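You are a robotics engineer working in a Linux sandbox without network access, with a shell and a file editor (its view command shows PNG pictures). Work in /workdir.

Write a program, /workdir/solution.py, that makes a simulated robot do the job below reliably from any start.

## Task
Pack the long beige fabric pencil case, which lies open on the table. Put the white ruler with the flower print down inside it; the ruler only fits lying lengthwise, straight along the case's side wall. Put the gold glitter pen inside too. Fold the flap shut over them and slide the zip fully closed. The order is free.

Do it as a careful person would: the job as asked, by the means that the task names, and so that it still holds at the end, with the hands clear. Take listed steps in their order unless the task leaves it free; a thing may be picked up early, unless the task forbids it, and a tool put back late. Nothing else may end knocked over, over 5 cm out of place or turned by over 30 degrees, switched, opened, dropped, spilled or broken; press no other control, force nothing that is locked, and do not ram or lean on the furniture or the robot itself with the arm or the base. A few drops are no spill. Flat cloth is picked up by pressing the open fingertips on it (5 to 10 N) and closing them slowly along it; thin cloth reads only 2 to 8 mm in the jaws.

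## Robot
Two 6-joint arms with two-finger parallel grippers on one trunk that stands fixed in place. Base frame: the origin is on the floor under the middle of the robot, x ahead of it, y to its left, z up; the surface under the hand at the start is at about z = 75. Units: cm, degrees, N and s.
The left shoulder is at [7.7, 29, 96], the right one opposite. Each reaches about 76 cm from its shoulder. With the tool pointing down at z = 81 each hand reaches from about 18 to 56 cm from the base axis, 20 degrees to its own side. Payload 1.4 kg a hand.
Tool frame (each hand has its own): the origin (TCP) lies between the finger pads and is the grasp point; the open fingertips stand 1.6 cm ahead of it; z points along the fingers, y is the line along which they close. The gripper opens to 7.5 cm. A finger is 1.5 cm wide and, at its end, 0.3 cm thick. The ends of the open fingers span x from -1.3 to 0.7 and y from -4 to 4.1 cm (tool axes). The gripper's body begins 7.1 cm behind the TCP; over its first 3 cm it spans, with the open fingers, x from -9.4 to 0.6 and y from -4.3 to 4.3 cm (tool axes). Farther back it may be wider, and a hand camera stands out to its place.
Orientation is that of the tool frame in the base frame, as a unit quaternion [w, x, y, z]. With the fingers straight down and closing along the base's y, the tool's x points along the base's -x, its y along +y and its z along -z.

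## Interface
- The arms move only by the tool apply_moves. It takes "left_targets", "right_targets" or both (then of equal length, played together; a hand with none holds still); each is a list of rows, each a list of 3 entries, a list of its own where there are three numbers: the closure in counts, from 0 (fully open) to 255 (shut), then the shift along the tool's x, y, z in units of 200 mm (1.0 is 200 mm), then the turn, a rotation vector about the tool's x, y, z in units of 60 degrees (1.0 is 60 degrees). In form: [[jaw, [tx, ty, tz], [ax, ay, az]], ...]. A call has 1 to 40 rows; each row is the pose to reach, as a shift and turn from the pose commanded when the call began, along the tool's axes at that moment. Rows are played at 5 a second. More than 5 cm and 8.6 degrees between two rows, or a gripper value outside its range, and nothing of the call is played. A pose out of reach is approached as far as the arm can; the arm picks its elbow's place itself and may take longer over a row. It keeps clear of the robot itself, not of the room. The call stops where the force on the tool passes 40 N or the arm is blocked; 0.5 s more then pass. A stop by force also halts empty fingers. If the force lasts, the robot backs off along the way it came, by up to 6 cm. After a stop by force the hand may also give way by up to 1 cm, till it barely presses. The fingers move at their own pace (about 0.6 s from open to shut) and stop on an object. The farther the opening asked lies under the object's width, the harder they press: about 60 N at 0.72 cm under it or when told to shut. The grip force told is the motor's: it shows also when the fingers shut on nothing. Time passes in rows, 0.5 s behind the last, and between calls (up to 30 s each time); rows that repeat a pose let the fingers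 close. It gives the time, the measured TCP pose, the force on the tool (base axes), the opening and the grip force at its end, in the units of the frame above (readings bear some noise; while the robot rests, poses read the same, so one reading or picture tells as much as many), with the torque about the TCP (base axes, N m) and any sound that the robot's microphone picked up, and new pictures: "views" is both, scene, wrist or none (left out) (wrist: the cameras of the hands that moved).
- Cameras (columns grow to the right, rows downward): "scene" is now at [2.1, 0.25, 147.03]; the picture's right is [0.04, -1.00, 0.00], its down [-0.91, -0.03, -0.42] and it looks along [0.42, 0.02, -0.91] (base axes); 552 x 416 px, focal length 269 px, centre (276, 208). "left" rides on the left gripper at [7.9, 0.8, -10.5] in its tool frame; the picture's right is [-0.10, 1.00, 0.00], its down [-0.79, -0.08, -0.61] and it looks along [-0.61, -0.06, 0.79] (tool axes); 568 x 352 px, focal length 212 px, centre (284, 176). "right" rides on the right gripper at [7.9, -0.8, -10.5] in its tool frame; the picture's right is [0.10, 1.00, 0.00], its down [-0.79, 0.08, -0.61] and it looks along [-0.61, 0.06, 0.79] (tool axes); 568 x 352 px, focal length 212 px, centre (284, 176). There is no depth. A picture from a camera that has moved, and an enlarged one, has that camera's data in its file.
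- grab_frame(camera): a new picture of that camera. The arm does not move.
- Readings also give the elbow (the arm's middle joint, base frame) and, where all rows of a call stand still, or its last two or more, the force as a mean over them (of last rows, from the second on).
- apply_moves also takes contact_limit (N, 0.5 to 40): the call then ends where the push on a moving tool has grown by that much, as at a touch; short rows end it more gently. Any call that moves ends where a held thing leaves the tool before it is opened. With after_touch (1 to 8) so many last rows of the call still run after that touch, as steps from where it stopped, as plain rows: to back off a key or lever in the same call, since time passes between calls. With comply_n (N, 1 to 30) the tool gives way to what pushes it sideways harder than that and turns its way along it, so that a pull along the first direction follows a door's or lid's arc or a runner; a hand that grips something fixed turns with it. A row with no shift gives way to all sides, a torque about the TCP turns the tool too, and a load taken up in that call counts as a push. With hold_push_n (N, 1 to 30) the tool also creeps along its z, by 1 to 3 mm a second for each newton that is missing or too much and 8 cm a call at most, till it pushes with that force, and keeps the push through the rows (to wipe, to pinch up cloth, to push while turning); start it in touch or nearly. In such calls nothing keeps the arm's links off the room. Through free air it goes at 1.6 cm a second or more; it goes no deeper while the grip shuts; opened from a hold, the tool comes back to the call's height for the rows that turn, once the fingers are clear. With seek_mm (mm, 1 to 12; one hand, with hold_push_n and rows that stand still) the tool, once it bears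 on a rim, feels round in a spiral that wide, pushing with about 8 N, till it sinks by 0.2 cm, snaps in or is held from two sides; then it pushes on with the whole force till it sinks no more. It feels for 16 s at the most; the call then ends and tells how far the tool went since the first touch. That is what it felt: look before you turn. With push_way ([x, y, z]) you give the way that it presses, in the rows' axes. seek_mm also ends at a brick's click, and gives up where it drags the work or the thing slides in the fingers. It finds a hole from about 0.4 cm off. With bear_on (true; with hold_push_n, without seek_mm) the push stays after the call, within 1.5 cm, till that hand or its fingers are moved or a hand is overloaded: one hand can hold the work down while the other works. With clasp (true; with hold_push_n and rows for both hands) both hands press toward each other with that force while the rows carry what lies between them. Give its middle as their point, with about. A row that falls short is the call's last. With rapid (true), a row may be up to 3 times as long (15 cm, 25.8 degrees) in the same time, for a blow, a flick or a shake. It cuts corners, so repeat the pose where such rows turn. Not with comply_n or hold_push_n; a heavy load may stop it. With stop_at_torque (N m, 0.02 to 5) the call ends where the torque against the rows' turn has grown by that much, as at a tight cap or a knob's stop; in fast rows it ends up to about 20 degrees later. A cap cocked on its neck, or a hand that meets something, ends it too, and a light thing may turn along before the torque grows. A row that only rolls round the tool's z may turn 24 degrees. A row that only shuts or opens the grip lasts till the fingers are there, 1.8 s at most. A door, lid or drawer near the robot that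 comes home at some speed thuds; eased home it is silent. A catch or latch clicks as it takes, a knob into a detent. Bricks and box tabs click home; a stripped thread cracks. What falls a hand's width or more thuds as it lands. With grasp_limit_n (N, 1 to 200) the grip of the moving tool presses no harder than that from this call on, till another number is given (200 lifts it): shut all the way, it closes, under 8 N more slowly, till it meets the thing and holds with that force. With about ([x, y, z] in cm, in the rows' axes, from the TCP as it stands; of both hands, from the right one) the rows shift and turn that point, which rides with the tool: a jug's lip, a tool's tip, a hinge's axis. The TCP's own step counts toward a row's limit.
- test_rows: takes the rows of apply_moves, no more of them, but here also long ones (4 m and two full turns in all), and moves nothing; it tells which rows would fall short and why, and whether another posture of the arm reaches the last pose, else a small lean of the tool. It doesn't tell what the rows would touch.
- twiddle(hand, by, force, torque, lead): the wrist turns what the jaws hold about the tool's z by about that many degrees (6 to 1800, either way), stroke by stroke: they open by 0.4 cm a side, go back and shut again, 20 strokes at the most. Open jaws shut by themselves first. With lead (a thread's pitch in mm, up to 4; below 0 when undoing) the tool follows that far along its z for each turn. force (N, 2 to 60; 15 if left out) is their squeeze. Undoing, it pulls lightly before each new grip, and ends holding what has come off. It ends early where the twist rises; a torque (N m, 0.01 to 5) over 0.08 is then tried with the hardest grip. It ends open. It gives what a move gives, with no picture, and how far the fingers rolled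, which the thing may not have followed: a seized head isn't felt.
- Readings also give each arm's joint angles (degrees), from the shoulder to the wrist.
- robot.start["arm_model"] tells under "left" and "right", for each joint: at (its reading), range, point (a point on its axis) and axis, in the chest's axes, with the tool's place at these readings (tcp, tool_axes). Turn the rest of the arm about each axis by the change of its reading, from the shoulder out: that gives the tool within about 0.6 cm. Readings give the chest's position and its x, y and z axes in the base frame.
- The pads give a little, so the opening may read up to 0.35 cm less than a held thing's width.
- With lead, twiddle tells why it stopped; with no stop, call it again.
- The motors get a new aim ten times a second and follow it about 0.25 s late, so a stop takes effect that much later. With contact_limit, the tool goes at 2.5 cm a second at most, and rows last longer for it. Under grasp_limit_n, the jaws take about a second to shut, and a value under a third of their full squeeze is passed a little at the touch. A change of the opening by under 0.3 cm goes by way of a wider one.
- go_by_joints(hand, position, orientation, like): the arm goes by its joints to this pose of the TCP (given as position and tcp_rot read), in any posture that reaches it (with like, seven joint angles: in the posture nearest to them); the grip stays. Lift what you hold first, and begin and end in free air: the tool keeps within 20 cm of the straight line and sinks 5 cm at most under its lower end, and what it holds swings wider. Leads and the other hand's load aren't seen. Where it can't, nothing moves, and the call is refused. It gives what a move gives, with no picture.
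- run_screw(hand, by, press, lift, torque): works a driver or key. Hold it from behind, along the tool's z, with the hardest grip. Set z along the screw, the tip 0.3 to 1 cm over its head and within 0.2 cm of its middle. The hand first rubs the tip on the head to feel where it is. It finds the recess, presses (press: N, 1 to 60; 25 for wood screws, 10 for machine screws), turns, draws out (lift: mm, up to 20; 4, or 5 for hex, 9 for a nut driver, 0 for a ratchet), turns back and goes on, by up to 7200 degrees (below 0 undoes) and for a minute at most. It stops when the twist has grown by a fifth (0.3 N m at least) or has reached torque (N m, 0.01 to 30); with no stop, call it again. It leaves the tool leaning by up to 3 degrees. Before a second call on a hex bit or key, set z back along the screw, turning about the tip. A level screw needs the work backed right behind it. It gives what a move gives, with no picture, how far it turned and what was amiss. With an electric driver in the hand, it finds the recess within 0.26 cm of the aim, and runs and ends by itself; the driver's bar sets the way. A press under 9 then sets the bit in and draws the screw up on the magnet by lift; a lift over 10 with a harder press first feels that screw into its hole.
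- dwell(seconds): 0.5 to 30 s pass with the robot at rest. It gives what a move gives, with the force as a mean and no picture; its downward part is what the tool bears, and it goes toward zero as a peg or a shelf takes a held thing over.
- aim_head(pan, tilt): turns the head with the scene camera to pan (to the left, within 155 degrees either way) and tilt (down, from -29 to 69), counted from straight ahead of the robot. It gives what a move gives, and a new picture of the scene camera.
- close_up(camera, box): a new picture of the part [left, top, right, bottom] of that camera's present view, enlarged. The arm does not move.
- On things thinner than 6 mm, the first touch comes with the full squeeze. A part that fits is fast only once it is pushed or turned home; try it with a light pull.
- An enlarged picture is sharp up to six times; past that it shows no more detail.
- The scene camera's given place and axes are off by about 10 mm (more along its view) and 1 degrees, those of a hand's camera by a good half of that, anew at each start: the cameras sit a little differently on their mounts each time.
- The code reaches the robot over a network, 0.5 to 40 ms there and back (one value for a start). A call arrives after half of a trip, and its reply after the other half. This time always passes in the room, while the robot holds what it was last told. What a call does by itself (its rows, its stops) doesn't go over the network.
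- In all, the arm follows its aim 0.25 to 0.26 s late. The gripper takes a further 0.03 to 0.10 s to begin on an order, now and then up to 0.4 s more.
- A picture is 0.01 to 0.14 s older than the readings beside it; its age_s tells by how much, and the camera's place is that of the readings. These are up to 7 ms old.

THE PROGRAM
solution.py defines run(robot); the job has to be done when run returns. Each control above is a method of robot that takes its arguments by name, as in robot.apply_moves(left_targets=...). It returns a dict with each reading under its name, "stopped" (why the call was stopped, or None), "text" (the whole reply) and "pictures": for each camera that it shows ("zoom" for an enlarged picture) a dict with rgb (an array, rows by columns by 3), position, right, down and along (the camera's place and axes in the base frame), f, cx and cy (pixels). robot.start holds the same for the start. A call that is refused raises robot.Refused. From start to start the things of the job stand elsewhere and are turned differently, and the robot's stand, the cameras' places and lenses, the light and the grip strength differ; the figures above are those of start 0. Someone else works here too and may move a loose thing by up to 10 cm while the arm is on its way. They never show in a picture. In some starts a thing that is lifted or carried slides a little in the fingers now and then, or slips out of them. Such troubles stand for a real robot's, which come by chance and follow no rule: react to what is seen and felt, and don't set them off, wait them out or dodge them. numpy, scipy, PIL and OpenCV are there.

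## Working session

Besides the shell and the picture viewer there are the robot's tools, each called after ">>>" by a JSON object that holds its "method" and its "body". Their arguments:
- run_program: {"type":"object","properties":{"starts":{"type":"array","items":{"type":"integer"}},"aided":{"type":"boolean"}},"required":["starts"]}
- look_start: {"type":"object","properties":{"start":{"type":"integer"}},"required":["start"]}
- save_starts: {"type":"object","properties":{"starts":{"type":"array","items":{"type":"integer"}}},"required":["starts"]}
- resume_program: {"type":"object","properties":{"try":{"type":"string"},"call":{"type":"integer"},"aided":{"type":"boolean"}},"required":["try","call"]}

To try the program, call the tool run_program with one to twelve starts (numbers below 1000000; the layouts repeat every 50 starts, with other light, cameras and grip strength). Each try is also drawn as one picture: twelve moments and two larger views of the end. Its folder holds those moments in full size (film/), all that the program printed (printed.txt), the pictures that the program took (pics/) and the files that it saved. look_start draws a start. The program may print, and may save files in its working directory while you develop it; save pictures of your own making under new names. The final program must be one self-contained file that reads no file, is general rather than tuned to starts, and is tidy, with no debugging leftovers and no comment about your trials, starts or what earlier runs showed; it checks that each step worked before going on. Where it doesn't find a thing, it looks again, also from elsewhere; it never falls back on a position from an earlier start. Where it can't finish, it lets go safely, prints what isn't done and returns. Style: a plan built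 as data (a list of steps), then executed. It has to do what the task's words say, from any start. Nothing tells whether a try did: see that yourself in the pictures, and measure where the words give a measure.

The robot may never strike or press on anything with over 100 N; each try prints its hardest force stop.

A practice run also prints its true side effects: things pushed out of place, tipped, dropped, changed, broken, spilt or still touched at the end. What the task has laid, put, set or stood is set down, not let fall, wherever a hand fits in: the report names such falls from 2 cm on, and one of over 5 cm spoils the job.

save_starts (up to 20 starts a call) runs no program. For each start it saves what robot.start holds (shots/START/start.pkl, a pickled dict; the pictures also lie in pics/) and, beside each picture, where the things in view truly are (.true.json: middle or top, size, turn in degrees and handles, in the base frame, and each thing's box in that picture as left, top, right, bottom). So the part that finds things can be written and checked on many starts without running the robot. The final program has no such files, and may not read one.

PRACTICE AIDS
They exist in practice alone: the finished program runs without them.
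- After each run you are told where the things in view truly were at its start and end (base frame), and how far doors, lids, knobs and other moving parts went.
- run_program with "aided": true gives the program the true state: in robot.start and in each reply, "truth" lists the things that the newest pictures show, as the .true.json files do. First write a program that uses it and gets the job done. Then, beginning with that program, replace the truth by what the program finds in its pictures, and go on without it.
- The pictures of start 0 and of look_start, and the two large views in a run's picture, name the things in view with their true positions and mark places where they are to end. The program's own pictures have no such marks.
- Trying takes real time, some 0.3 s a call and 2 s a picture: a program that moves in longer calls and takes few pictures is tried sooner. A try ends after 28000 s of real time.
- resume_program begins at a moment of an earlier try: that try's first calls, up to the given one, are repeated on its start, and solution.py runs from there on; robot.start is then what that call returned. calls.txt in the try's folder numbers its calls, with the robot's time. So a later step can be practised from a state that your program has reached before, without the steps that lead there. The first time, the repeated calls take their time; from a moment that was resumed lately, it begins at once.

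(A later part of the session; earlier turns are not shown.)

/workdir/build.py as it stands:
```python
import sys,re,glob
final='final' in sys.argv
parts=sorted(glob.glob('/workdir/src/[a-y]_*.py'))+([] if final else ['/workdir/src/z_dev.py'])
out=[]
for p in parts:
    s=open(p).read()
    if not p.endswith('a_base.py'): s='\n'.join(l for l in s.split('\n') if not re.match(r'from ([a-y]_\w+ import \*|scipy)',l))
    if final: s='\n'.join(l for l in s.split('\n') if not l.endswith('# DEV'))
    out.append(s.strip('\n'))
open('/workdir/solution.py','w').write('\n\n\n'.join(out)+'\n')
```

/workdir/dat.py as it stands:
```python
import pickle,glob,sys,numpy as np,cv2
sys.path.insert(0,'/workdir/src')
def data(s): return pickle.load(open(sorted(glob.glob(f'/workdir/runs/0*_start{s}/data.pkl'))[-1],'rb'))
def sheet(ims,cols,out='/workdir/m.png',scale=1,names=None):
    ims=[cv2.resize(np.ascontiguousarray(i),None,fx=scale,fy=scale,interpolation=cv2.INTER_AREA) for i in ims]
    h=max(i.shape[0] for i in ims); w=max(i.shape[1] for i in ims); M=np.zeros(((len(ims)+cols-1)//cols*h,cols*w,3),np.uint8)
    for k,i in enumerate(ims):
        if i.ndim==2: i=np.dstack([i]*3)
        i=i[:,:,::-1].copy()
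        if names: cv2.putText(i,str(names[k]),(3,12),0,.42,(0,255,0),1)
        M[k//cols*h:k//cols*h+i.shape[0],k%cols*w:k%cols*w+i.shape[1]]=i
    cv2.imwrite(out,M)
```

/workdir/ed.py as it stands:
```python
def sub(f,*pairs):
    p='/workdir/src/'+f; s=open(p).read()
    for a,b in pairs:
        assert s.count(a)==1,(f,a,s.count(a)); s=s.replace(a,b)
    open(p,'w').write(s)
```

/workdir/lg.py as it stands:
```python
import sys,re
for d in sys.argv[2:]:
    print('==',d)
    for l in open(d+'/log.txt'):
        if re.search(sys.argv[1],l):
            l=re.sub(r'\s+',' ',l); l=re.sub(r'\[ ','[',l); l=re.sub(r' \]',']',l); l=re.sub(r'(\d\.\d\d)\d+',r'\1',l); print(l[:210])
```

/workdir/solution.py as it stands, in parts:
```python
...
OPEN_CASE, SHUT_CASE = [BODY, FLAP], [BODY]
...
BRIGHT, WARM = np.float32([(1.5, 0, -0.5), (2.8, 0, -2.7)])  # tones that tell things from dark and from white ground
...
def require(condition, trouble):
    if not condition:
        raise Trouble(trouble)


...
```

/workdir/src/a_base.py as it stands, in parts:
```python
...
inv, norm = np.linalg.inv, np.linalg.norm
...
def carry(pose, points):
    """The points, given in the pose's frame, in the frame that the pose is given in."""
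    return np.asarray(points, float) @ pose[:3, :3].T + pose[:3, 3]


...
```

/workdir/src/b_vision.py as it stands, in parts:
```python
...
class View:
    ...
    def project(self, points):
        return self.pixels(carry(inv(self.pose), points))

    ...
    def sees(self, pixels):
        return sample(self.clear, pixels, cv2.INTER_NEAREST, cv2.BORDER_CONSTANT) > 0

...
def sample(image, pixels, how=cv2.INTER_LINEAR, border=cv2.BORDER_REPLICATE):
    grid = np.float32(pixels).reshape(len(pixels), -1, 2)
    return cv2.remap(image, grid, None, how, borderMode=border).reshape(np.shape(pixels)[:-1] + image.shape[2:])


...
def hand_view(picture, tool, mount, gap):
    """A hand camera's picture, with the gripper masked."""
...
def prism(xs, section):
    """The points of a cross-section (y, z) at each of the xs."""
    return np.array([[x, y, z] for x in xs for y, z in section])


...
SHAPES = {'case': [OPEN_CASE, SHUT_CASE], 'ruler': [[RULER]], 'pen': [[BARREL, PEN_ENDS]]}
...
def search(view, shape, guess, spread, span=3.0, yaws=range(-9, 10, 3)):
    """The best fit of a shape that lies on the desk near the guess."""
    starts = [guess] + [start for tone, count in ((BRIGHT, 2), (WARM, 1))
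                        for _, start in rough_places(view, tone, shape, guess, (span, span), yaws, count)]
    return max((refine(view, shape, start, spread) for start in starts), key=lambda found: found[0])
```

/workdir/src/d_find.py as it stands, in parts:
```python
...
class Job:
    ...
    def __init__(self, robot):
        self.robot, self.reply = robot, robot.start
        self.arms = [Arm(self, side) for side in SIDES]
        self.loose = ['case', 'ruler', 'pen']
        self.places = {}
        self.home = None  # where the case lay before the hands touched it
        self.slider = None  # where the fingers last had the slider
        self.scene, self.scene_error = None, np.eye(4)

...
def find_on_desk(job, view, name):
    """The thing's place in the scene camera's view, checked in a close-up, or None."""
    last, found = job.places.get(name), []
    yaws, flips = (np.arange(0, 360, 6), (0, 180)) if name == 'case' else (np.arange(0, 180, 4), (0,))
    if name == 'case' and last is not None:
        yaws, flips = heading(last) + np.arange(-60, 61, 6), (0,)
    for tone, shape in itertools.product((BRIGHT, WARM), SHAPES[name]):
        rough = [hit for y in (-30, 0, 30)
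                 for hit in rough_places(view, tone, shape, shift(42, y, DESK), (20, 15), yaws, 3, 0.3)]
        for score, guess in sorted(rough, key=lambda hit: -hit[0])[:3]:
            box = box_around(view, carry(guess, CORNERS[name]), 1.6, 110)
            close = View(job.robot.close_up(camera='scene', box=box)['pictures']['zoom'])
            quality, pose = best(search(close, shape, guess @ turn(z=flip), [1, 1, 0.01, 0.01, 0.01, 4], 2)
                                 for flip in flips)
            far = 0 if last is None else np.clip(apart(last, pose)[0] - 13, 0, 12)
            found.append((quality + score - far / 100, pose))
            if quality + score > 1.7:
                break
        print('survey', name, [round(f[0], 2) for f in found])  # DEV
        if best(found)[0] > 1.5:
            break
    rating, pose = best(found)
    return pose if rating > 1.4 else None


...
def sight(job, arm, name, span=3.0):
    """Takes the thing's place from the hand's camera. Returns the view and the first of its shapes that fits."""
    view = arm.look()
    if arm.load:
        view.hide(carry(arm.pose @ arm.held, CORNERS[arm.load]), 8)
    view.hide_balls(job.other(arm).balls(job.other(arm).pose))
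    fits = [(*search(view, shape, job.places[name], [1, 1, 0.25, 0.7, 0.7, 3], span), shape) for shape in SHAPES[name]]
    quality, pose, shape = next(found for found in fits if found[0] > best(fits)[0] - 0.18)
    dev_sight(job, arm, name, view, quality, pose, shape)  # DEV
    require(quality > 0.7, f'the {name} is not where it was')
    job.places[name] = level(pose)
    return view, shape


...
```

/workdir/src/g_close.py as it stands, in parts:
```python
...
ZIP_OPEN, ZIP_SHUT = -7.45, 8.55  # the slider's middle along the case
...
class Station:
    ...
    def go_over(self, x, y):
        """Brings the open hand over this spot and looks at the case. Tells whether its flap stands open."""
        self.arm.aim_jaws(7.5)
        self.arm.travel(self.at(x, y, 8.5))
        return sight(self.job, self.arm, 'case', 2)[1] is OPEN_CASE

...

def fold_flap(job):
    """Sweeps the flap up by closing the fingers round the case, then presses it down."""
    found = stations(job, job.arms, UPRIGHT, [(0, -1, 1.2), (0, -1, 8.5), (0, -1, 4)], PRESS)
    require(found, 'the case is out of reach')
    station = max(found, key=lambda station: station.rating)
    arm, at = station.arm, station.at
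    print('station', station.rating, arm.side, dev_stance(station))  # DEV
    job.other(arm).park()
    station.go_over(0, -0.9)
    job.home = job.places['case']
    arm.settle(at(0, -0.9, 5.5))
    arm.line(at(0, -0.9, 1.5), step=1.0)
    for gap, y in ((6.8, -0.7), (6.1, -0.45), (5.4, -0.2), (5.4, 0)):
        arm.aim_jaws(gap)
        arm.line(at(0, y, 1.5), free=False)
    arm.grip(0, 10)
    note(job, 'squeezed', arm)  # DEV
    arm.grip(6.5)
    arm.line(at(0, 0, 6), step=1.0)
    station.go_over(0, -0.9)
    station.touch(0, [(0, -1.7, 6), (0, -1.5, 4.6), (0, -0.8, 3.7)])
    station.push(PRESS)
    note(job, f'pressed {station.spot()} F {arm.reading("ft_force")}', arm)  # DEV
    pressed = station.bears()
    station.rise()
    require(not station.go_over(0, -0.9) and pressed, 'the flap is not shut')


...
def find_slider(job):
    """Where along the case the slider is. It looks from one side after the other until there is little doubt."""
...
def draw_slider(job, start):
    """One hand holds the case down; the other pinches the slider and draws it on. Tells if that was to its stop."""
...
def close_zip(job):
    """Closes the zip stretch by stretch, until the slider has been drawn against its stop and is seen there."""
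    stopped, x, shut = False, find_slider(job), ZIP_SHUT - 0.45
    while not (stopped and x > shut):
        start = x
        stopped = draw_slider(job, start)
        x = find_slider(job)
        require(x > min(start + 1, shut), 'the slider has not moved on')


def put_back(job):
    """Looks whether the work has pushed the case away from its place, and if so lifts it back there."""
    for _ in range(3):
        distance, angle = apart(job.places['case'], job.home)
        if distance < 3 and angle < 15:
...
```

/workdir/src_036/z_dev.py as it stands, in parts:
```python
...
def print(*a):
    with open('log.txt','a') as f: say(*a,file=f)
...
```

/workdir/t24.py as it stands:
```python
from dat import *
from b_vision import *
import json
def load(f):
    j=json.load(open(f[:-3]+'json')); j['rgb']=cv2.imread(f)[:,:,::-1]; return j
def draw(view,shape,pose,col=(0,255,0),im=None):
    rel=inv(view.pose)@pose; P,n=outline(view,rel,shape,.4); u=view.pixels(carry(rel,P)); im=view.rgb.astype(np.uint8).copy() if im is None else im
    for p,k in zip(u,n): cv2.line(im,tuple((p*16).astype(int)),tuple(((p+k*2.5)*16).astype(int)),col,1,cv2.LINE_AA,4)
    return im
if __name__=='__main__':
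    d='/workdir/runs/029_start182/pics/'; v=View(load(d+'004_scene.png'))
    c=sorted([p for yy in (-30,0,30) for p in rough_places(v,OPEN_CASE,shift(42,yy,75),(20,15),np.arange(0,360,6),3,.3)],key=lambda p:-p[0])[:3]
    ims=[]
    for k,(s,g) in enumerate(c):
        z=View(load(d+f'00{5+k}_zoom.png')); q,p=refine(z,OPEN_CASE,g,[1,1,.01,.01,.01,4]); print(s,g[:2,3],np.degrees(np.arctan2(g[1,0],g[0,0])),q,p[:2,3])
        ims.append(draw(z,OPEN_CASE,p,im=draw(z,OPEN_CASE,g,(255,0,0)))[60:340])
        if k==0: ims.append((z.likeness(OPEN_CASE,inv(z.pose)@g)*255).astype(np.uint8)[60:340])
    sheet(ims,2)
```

View /workdir/m.png

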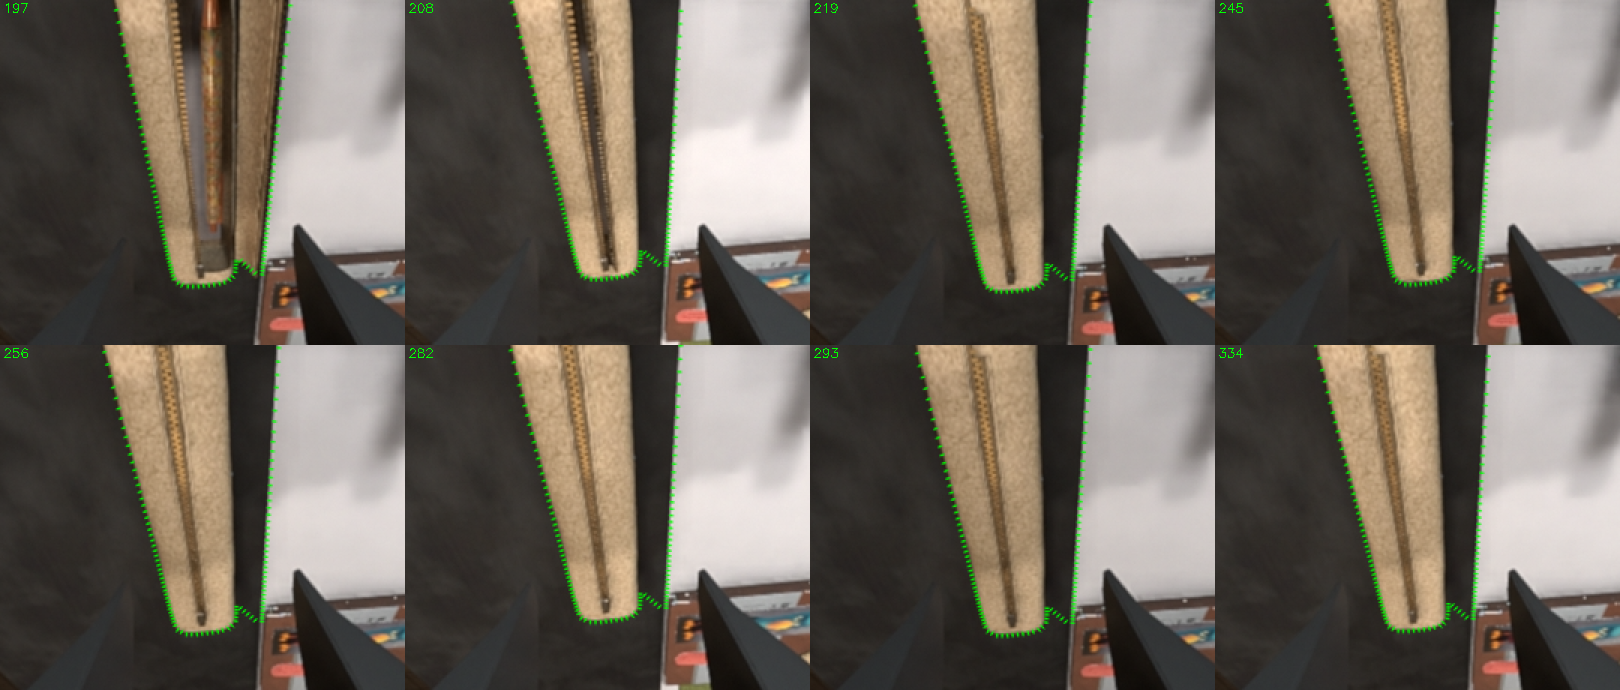

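```bash
cd /workdir && cat > t43.py <<'E'
from t24 import *
import pickle,sys
from multiprocessing import Pool
def one(d):
    try: L=pickle.load(open(d+'/log.pkl','rb'))
    except Exception: return []
    out=[]
    for k,e in enumerate(L):
        if e['kind']!='sight' or e['name']!='case' or 'pencil case flap' not in e['truth'] or e['load']: continue
        flap=e['truth']['pencil case flap']['now']
        pic=dict(rgb=e['rgb'],f=e['f'],cx=284,cy=176,right=e['cam'][:3,0],down=e['cam'][:3,1],along=e['cam'][:3,2],position=e['cam'][:3,3])
        v=hand_view(pic,e['tool'],inv(e['tool'])@e['cam'],e['gap'])
        if len(out)>=3: break
        fits=[search(v,s,e['guess'],[1,1,.25,.7,.7,3],2) for s in SHAPES['case']]
        P=prism(np.arange(-6,6.1,.5),[(y,3.95) for y in (.8,1.0,1.2,1.4)]); pose=e['pose']
        a,b=(v.project(carry(pose,P*[1,s,1])) for s in (1,-1)); ok=v.sees(a)&v.sees(b)
        A,B=(np.log(sample(v.soft,u[ok])+12) for u in (a,b))
        out.append((d[5:],k,flap,fits[0][0],fits[1][0],np.median(abs(A-B).mean(1)) if ok.sum() else np.nan,ok.mean()))
    return out
if __name__=='__main__':
    R=sum(Pool(2).map(one,sorted(glob.glob('runs/03[1-79]*'))),[])
    pickle.dump(R,open('t43.pkl','wb'))
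    for tag,f in (('open',lambda a:a>80),('ajar',lambda a:8<a<=80),('shut',lambda a:a<=8)):
        X=np.array([r[2:] for r in R if f(r[2])]); print(tag,len(X))
        print(' open-shut',np.sort(X[:,1]-X[:,2]).round(2)); print(' sym',np.sort(X[:,3]).round(2))
E
time python t43.py
```

```text
open 49
 open-shut [-0.18 -0.04 -0.02 -0.02 -0.01 -0.01 -0.    0.    0.01  0.01  0.01  0.02
  0.02  0.03  0.03  0.03  0.04  0.04  0.04  0.04  0.05  0.05  0.06  0.06
  0.06  0.07  0.07  0.08  0.08  0.08  0.08  0.09  0.09  0.09  0.1   0.1
  0.1   0.11  0.14  0.14  0.16  0.17  0.19  0.2   0.21  0.23  0.25  0.31
  0.39]
 sym [0.18 0.24 0.29 0.29 0.34 0.35 0.37 0.4  0.42 0.43 0.43 0.45 0.45 0.5
 0.5  0.5  0.51 0.51 0.51 0.53 0.54 0.54 0.54 0.61 0.64 0.64 0.67 0.68
 0.68 0.72 0.73 0.74 0.75 0.78 0.85 0.87 0.87 0.87 0.88 0.92 0.94 0.98
 1.04 1.06 1.18 1.24 1.28 1.28 1.32]
ajar 34
 open-shut [-0.46 -0.45 -0.44 -0.44 -0.44 -0.44 -0.44 -0.44 -0.43 -0.43 -0.43 -0.43
 -0.43 -0.42 -0.42 -0.42 -0.42 -0.41 -0.41 -0.41 -0.41 -0.4  -0.39 -0.39
 -0.38 -0.36 -0.34 -0.34 -0.33 -0.33 -0.31 -0.29 -0.26 -0.24]
 sym [0.02 0.04 0.06 0.08 0.08 0.09 0.09 0.1  0.1  0.1  0.12 0.12 0.13 0.16
 0.2  0.2  0.22 0.26 0.31 0.33 0.34 0.36 0.38 0.44 0.44 0.46 0.51 0.53
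 0.6  0.63 0.67 0.99 1.19 1.2 ]
shut 62
 open-shut [-0.46 -0.46 -0.45 -0.45 -0.45 -0.45 -0.45 -0.45 -0.45 -0.45 -0.45 -0.45
 -0.44 -0.44 -0.44 -0.44 -0.44 -0.44 -0.44 -0.44 -0.44 -0.44 -0.44 -0.44
 -0.43 -0.43 -0.43 -0.43 -0.43 -0.43 -0.43 -0.43 -0.43 -0.42 -0.42 -0.42
 -0.42 -0.42 -0.42 -0.42 -0.42 -0.42 -0.42 -0.41 -0.41 -0.41 -0.41 -0.39
 -0.38 -0.37 -0.37 -0.36 -0.35 -0.34 -0.34 -0.3  -0.27 -0.27 -0.25 -0.23
 -0.21 -0.2 ]
 sym [0.   0.   0.02 0.02 0.02 0.02 0.03 0.03 0.03 0.03 0.03 0.03 0.03 0.03
 0.04 0.04 0.04 0.04 0.04 0.04 0.05 0.05 0.05 0.05 0.05 0.05 0.05 0.05
 0.05 0.05 0.05 0.05 0.06 0.06 0.06 0.06 0.06 0.06 0.07 0.07 0.07 0.07
 0.08 0.08 0.08 0.08 0.08 0.09 0.09 0.09 0.09 0.09 0.09 0.09 0.1  0.1
 0.11 0.11 0.13 0.13 0.16 0.22]
real	0m53.244s
user	1m33.043s
sys	0m7.063s
```

```bash
cd /workdir && python lg.py 'slider|stretch|held|pinched|drawn|zipped|>>|Trying' runs/039_start308 | sed -E 's/miss \[[^]]*\]//; s/\| case \[[^]]*\]//' | cut -c1-170
```

```text
== runs/039_start308
 slider -7.00 true -7.45 sign 0.30 12.65 
stretch -7.0 0.5 hold 7.6 room 2.2 left 14 [lean -10 -0 cam 180] holder 11 [lean 42 -0 cam -113] 
 [230s] held [7.52 -0.53 3.86] F [-1.1, 0.3, 15.4] r gap 0.00   -0 t0 flap -0.0 zip 16.0 
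 [246s] pinched [-6.98 0.04 4.22] from 4.00 l gap 0.40   -0 t0 flap -0.0 zip 16.0 
 [248s] drawn -4.5 [-3.88 -0.01 4.2] F [-3.0, 6.9, -0.2] l gap 0.37   -0 t0 flap -0.0 zip 13.1 
 [250s] drawn -2.0 [-1.53 0.04 4.17] F [-6.7, 12.1, -0.5] l gap 0.37   -0 t0 flap -0.0 zip 10.78 
 [252s] drawn 0.5 [0.96 0.1 4.2] F [-3.9, 9.4, 0.1] l gap 0.37   -0 t0 flap -0.0 zip 8.32 
 [265s] zipped l gap 7.48  flap -0.0 zip 8.37 
 slider 0.30 true 0.18 sign 0.15 1.08 
 slider 8.20 true 0.18 sign 0.23 0.98 
 slider 0.45 true 0.18 sign 0.39 1.68 
 slider 0.50 true 0.18 sign 0.47 1.89 
stretch 0.5 9.0 hold -7.6 room 2.6 right 20 [lean 0 -0 cam -0] holder 4 [lean -56 -0 cam -96] 
 [318s] held [-7.77 -0.63 3.38] F [-0.6, -0.3, 15.1] l gap 0.00   -1 t0 flap -0.0 zip 8.37 
 [335s] pinched [0.35 0.02 3.84] from 3.67 r gap 0.44   -0 t0 flap -0.0 zip 8.37 
 [337s] drawn 3.3 [3.72 -0.01 3.9] F [3.0, 4.3, -1.2] r gap 0.44   -0 t0 flap -0.0 zip 5.26 
 [339s] drawn 6.1 [6.38 -0.01 3.91] F [0.6, 2.9, 0.7] r gap 0.44   -1 t0 flap -0.0 zip 2.63 
 [341s] drawn 9.0 [9.02 -0.06 3.96] F [1.9, 5.2, -0.5] r gap 0.44   -1 t0 flap -0.0 zip -0.0 
 [343s] drawn 9.0 [9.19 -0.11 3.97] F [2.3, 7.6, 1.7] r gap 0.44   -1 t0 flap -0.0 zip -0.0 
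 [358s] zipped r gap 7.50  flap 0.0 zip 0.0 
 slider 8.10 true 8.55 sign 0.18 10.46 
stretch 8.1 9.0 hold -7.6 room 2.9 right 20 [lean 0 -0 cam -0] holder 19 [lean -14 -0 cam -100] 
 [381s] held [-7.84 -0.51 3.55] F [3.7, -2.1, 16.5] l gap 0.00   0 t0 flap -0.0 zip 0.0 
 [401s] pinched [7.92 0.06 3.73] from 3.56 r gap 0.44   -1 t0 flap -0.0 zip -0.0 
 [402s] drawn 9.0 [8.24 0.07 3.75] F [2.2, 6.9, 0.2] r gap 0.44   -1 t0 flap -0.0 zip -0.0 
 [404s] drawn 9.0 [8.4 0.04 3.73] F [1.7, 9.2, 0.4] r gap 0.44   -1 t0 flap -0.0 zip -0.0 
 [420s] zipped r gap 7.50  flap -0.0 zip 0.0 
 slider 8.10 true 8.55 sign 0.21 11.14 
Trying to close the zip: the slider has not moved on 
 slider 8.20 true 8.55 sign 0.22 9.75 
stretch 8.2 9.0 hold -7.6 room 3.0 right 20 [lean 0 -0 cam -0] holder 19 [lean -14 -0 cam -100] 
 [457s] held [-7.8 -0.56 3.56] F [-3.4, 2.8, 16.1] l gap 0.00   0 t0 flap -0.0 zip 0.0 
 [476s] pinched [8.21 -0.04 3.64] from 3.53 r gap 0.47   -1 t0 flap -0.0 zip 0.0 
 [478s] drawn 9.0 [8.52 -0.03 3.67] F [1.9, 6.3, 0.3] r gap 0.47   -1 t0 flap -0.0 zip -0.0 
 [479s] drawn 9.0 [8.69 -0.02 3.68] F [1.6, 10.0, 0.0] r gap 0.47   -1 t0 flap -0.0 zip -0.0 
 [494s] zipped r gap 7.47  flap -0.0 zip 0.0 
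 slider 8.05 true 8.55 sign 0.23 9.04 
Trying to close the zip: the slider has not moved on 
 slider 8.15 true 8.55 sign 0.23 10.62 
stretch 8.1 9.0 hold -7.6 room 2.9 right 20 [lean 0 -0 cam -0] holder 19 [lean -14 -0 cam -100] 
 [532s] held [-7.73 -0.4 3.59] F [-0.7, 1.0, 14.9] l gap 0.00   -0 t0 flap -0.0 zip 0.0 
 [550s] pinched [8.16 0.03 3.76] from 3.57 r gap 0.43   -2 t0 flap -0.0 zip 0.0 
 [551s] drawn 9.0 [8.47 0.04 3.79] F [2.4, 5.9, -0.6] r gap 0.43   -1 t0 flap -0.0 zip -0.0 
 [552s] drawn 9.0 [8.64 -0. 3.77] F [0.1, 8.7, 0.6] r gap 0.43   -1 t0 flap -0.0 zip -0.0 
 [568s] zipped r gap 7.49  flap -0.0 zip 0.0 
 slider 8.15 true 8.55 sign 0.23 12.38 
```

```bash
cd /workdir && for d in $(grep -l "does not go in" runs/0[23]*/log.txt); do echo $d; grep -B9 -A3 "does not go in" $d | tr -s ' ' | sed -E 's/err\(tool\) \[[^]]*\]//; s/(\.[0-9]{2})[0-9]+/\1/g' | cut -c1-200; done | tail -32; python -c "
from dat import *
fs=['runs/038_start315/pics/%s.png'%n for n in ('062_left','072_left','076_right','131_left','141_right','146_right')]
sheet([cv2.imread(f)[:,:,::-1] for f in fs],3,names=[f[-14:] for f in fs])"
```

```text
runs/035_start237/log.txt
 load l q 0.83 change [-0.14 0.01 -0.08] [0.02 3.7 0.12] err [-1.26 0.33 0.12]
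 [106s] met l gap 2.99 miss [0.41 0.12 0.03] | ruler in case [-15.25 -18.54 8.9 ] z[ 5.4 12.4] yaw -28 tilt 38  | case [ 0.5 -0.82 0. ] 1 t0 flap 110.0 zip 16.0
 >> stopped in row 2 (left hand): the held thing left the tool; the commanded pose is now the measured one []
 [110s] taken r gap 0.13 miss [ 0.01 -0.01 -0.01] | ruler in case [-15.11 -18.53 8.7 ] z[ 5.4 12.1] yaw -27 tilt 38  | case [ 0.5 -0.82 0. ] 1 t0 flap 110.0 zip 16.0
 load r q 0.99 change [-0.45 0.03 -0.38] [-0.04 0.47 -0.01] err [-0.87 0.32 0.07]
 sight case r q 0.99 change [-0.05 -0.3 0.06] [0.23 0.06 0.23] err [ 0.55 -0.51 -0.06]
 [120s] over r gap 0.13 miss [-0.1 -0.01 -0.11] | ruler in case [-0.6 -3.21 7.4 ] z[5.8 9. ] yaw 4 tilt 109  | case [ 0.55 -0.52 -0.06] 1 t0 flap 110.0
 [122s] in r gap 0.13 miss [0.12 0.04 0.02] | ruler in case [ 0.16 -1.9 3.9 ] z[1.3 6.6] yaw -24 tilt 108  | case [ 0.55 -0.52 -0.06] 1 t0 flap 110.0
 [124s] in r gap 0.11 miss [-0.01 0.23 0.7 ] | ruler in case [ 0.11 -1.48 2.6 ] z[0.3 4.9] yaw -18 tilt 109  | case [ 0.33 -0.48 -0.06] 1 t0 flap 110.0
Trying to put the ruler into the case: the ruler does not go in
 ruler at [39.7 1.7 77.6] in case [ 0.11 -1.48 2.6 ] z[0.3 4.9] yaw -18 tilt 109
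 pen at [ 45.2 -22.2 75.6] in case [10.49 20.74 0.6 ] z[0. 1.2] yaw -43 tilt 0
set down ruler 10 [46. 16.] 0 -65
```

View /workdir/m.png

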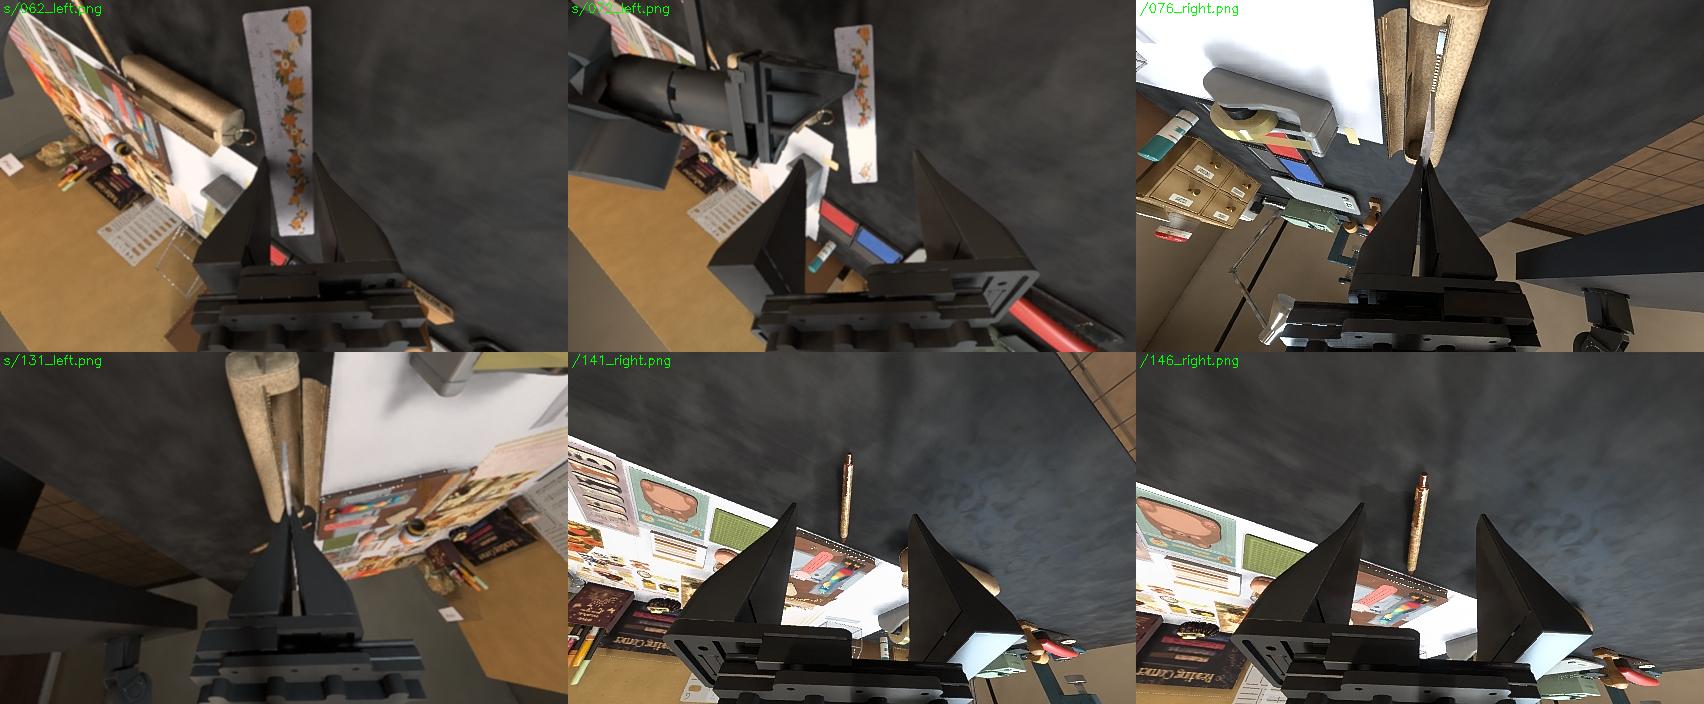

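```bash
cd /workdir && python - <<'E'
from ed import sub
sub('d_find.py',
('''        self.places = {}
''','''        self.places, self.shapes = {}, dict(SHAPES)
'''),
('itertools.product((BRIGHT, WARM), SHAPES[name])','itertools.product((BRIGHT, WARM), job.shapes[name])'),
('''    fits = [(*search(view, shape, job.places[name], [1, 1, 0.25, 0.7, 0.7, 3], span), shape) for shape in SHAPES[name]]
''','''    spread = [1, 1, 0.25, 0.7, 0.7, 3]
    fits = [(*search(view, shape, job.places[name], spread, span), shape) for shape in job.shapes[name]]
'''))
sub('g_close.py',
('''looks at the case. Tells whether its flap stands open."""''','''looks at the case. Returns the view and the case's shape."""'''),
('''        return sight(self.job, self.arm, 'case', 2)[1] is OPEN_CASE''','''        return sight(self.job, self.arm, 'case', 2)'''),
('''def fold_flap(job):''','''def covered(view, case):
    """Tells whether the case's opening looks like the fabric on the other side of the zip."""
    band = prism(np.arange(-6, 6.1, 0.5), [(y, 3.95) for y in (0.8, 1.0, 1.2, 1.4)])
    fabric, opening = (np.log(sample(view.soft, view.project(carry(case, band * [1, y, 1]))) + 12) for y in (1, -1))
    return np.median(abs(fabric - opening).mean(1)) < 0.25


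def fold_flap(job):'''),
('''    job.home = job.places['case']
    arm.settle''','''    if job.home is None:
        job.home = job.places['case']
    arm.settle'''),
('''    require(not station.go_over(0, -0.9) and pressed, 'the flap is not shut')
''','''    view, shape = station.go_over(0, -0.9)
    print('flap', pressed, shape is SHUT_CASE, covered(view, job.places['case']))  # DEV
    require(pressed and (shape is SHUT_CASE or covered(view, job.places['case'])), 'the flap is not shut')
    job.shapes['case'] = [SHUT_CASE]
'''),
('''    stopped, x, shut = False, find_slider(job), ZIP_SHUT - 0.45
    while not (stopped and x > shut):
        start = x
        stopped = draw_slider(job, start)
        x = find_slider(job)
        require(x > min(start + 1, shut), 'the slider has not moved on')
''','''    x = find_slider(job)
    while True:
        start, stopped = x, draw_slider(job, x)
        x = find_slider(job)
        require(x > min(start + 1, ZIP_SHUT - 0.9), 'the slider has not moved on')
        if stopped and (x > ZIP_SHUT - 0.45 or x < start + 0.2):
            return
'''))
E
python build.py final; awk 'length>120 {print FNR": "$0}' solution.py; python -c "import solution"; python lg.py 'slider [-0-9]' runs/03[2-79]* | grep -v == | awk '$4>8.4 && $7>1.5 {printf "%.2f ", $2-$4}' | tr ' ' '\n' | sort -n | tr '\n' ' '
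```

```text
-0.50 -0.45 -0.45 -0.40 -0.40 -0.35 -0.30 -0.25 -0.25 -0.25 -0.25 -0.25 -0.20 -0.20 -0.10 -0.10 -0.09 -0.05 -0.05 -0.05 -0.05 0.00 0.00 0.00 0.00 0.00 0.00 0.00 0.00 0.00 0.00 0.05 0.05 0.05 0.05 0.05 0.05 0.05 0.05 0.05 0.05 0.05 0.05 0.05 0.05 0.05 0.05 0.05 0.08 0.10 0.10 0.10 0.12 
```

```bash
cd /workdir && python build.py
```

```text
(no output)
```

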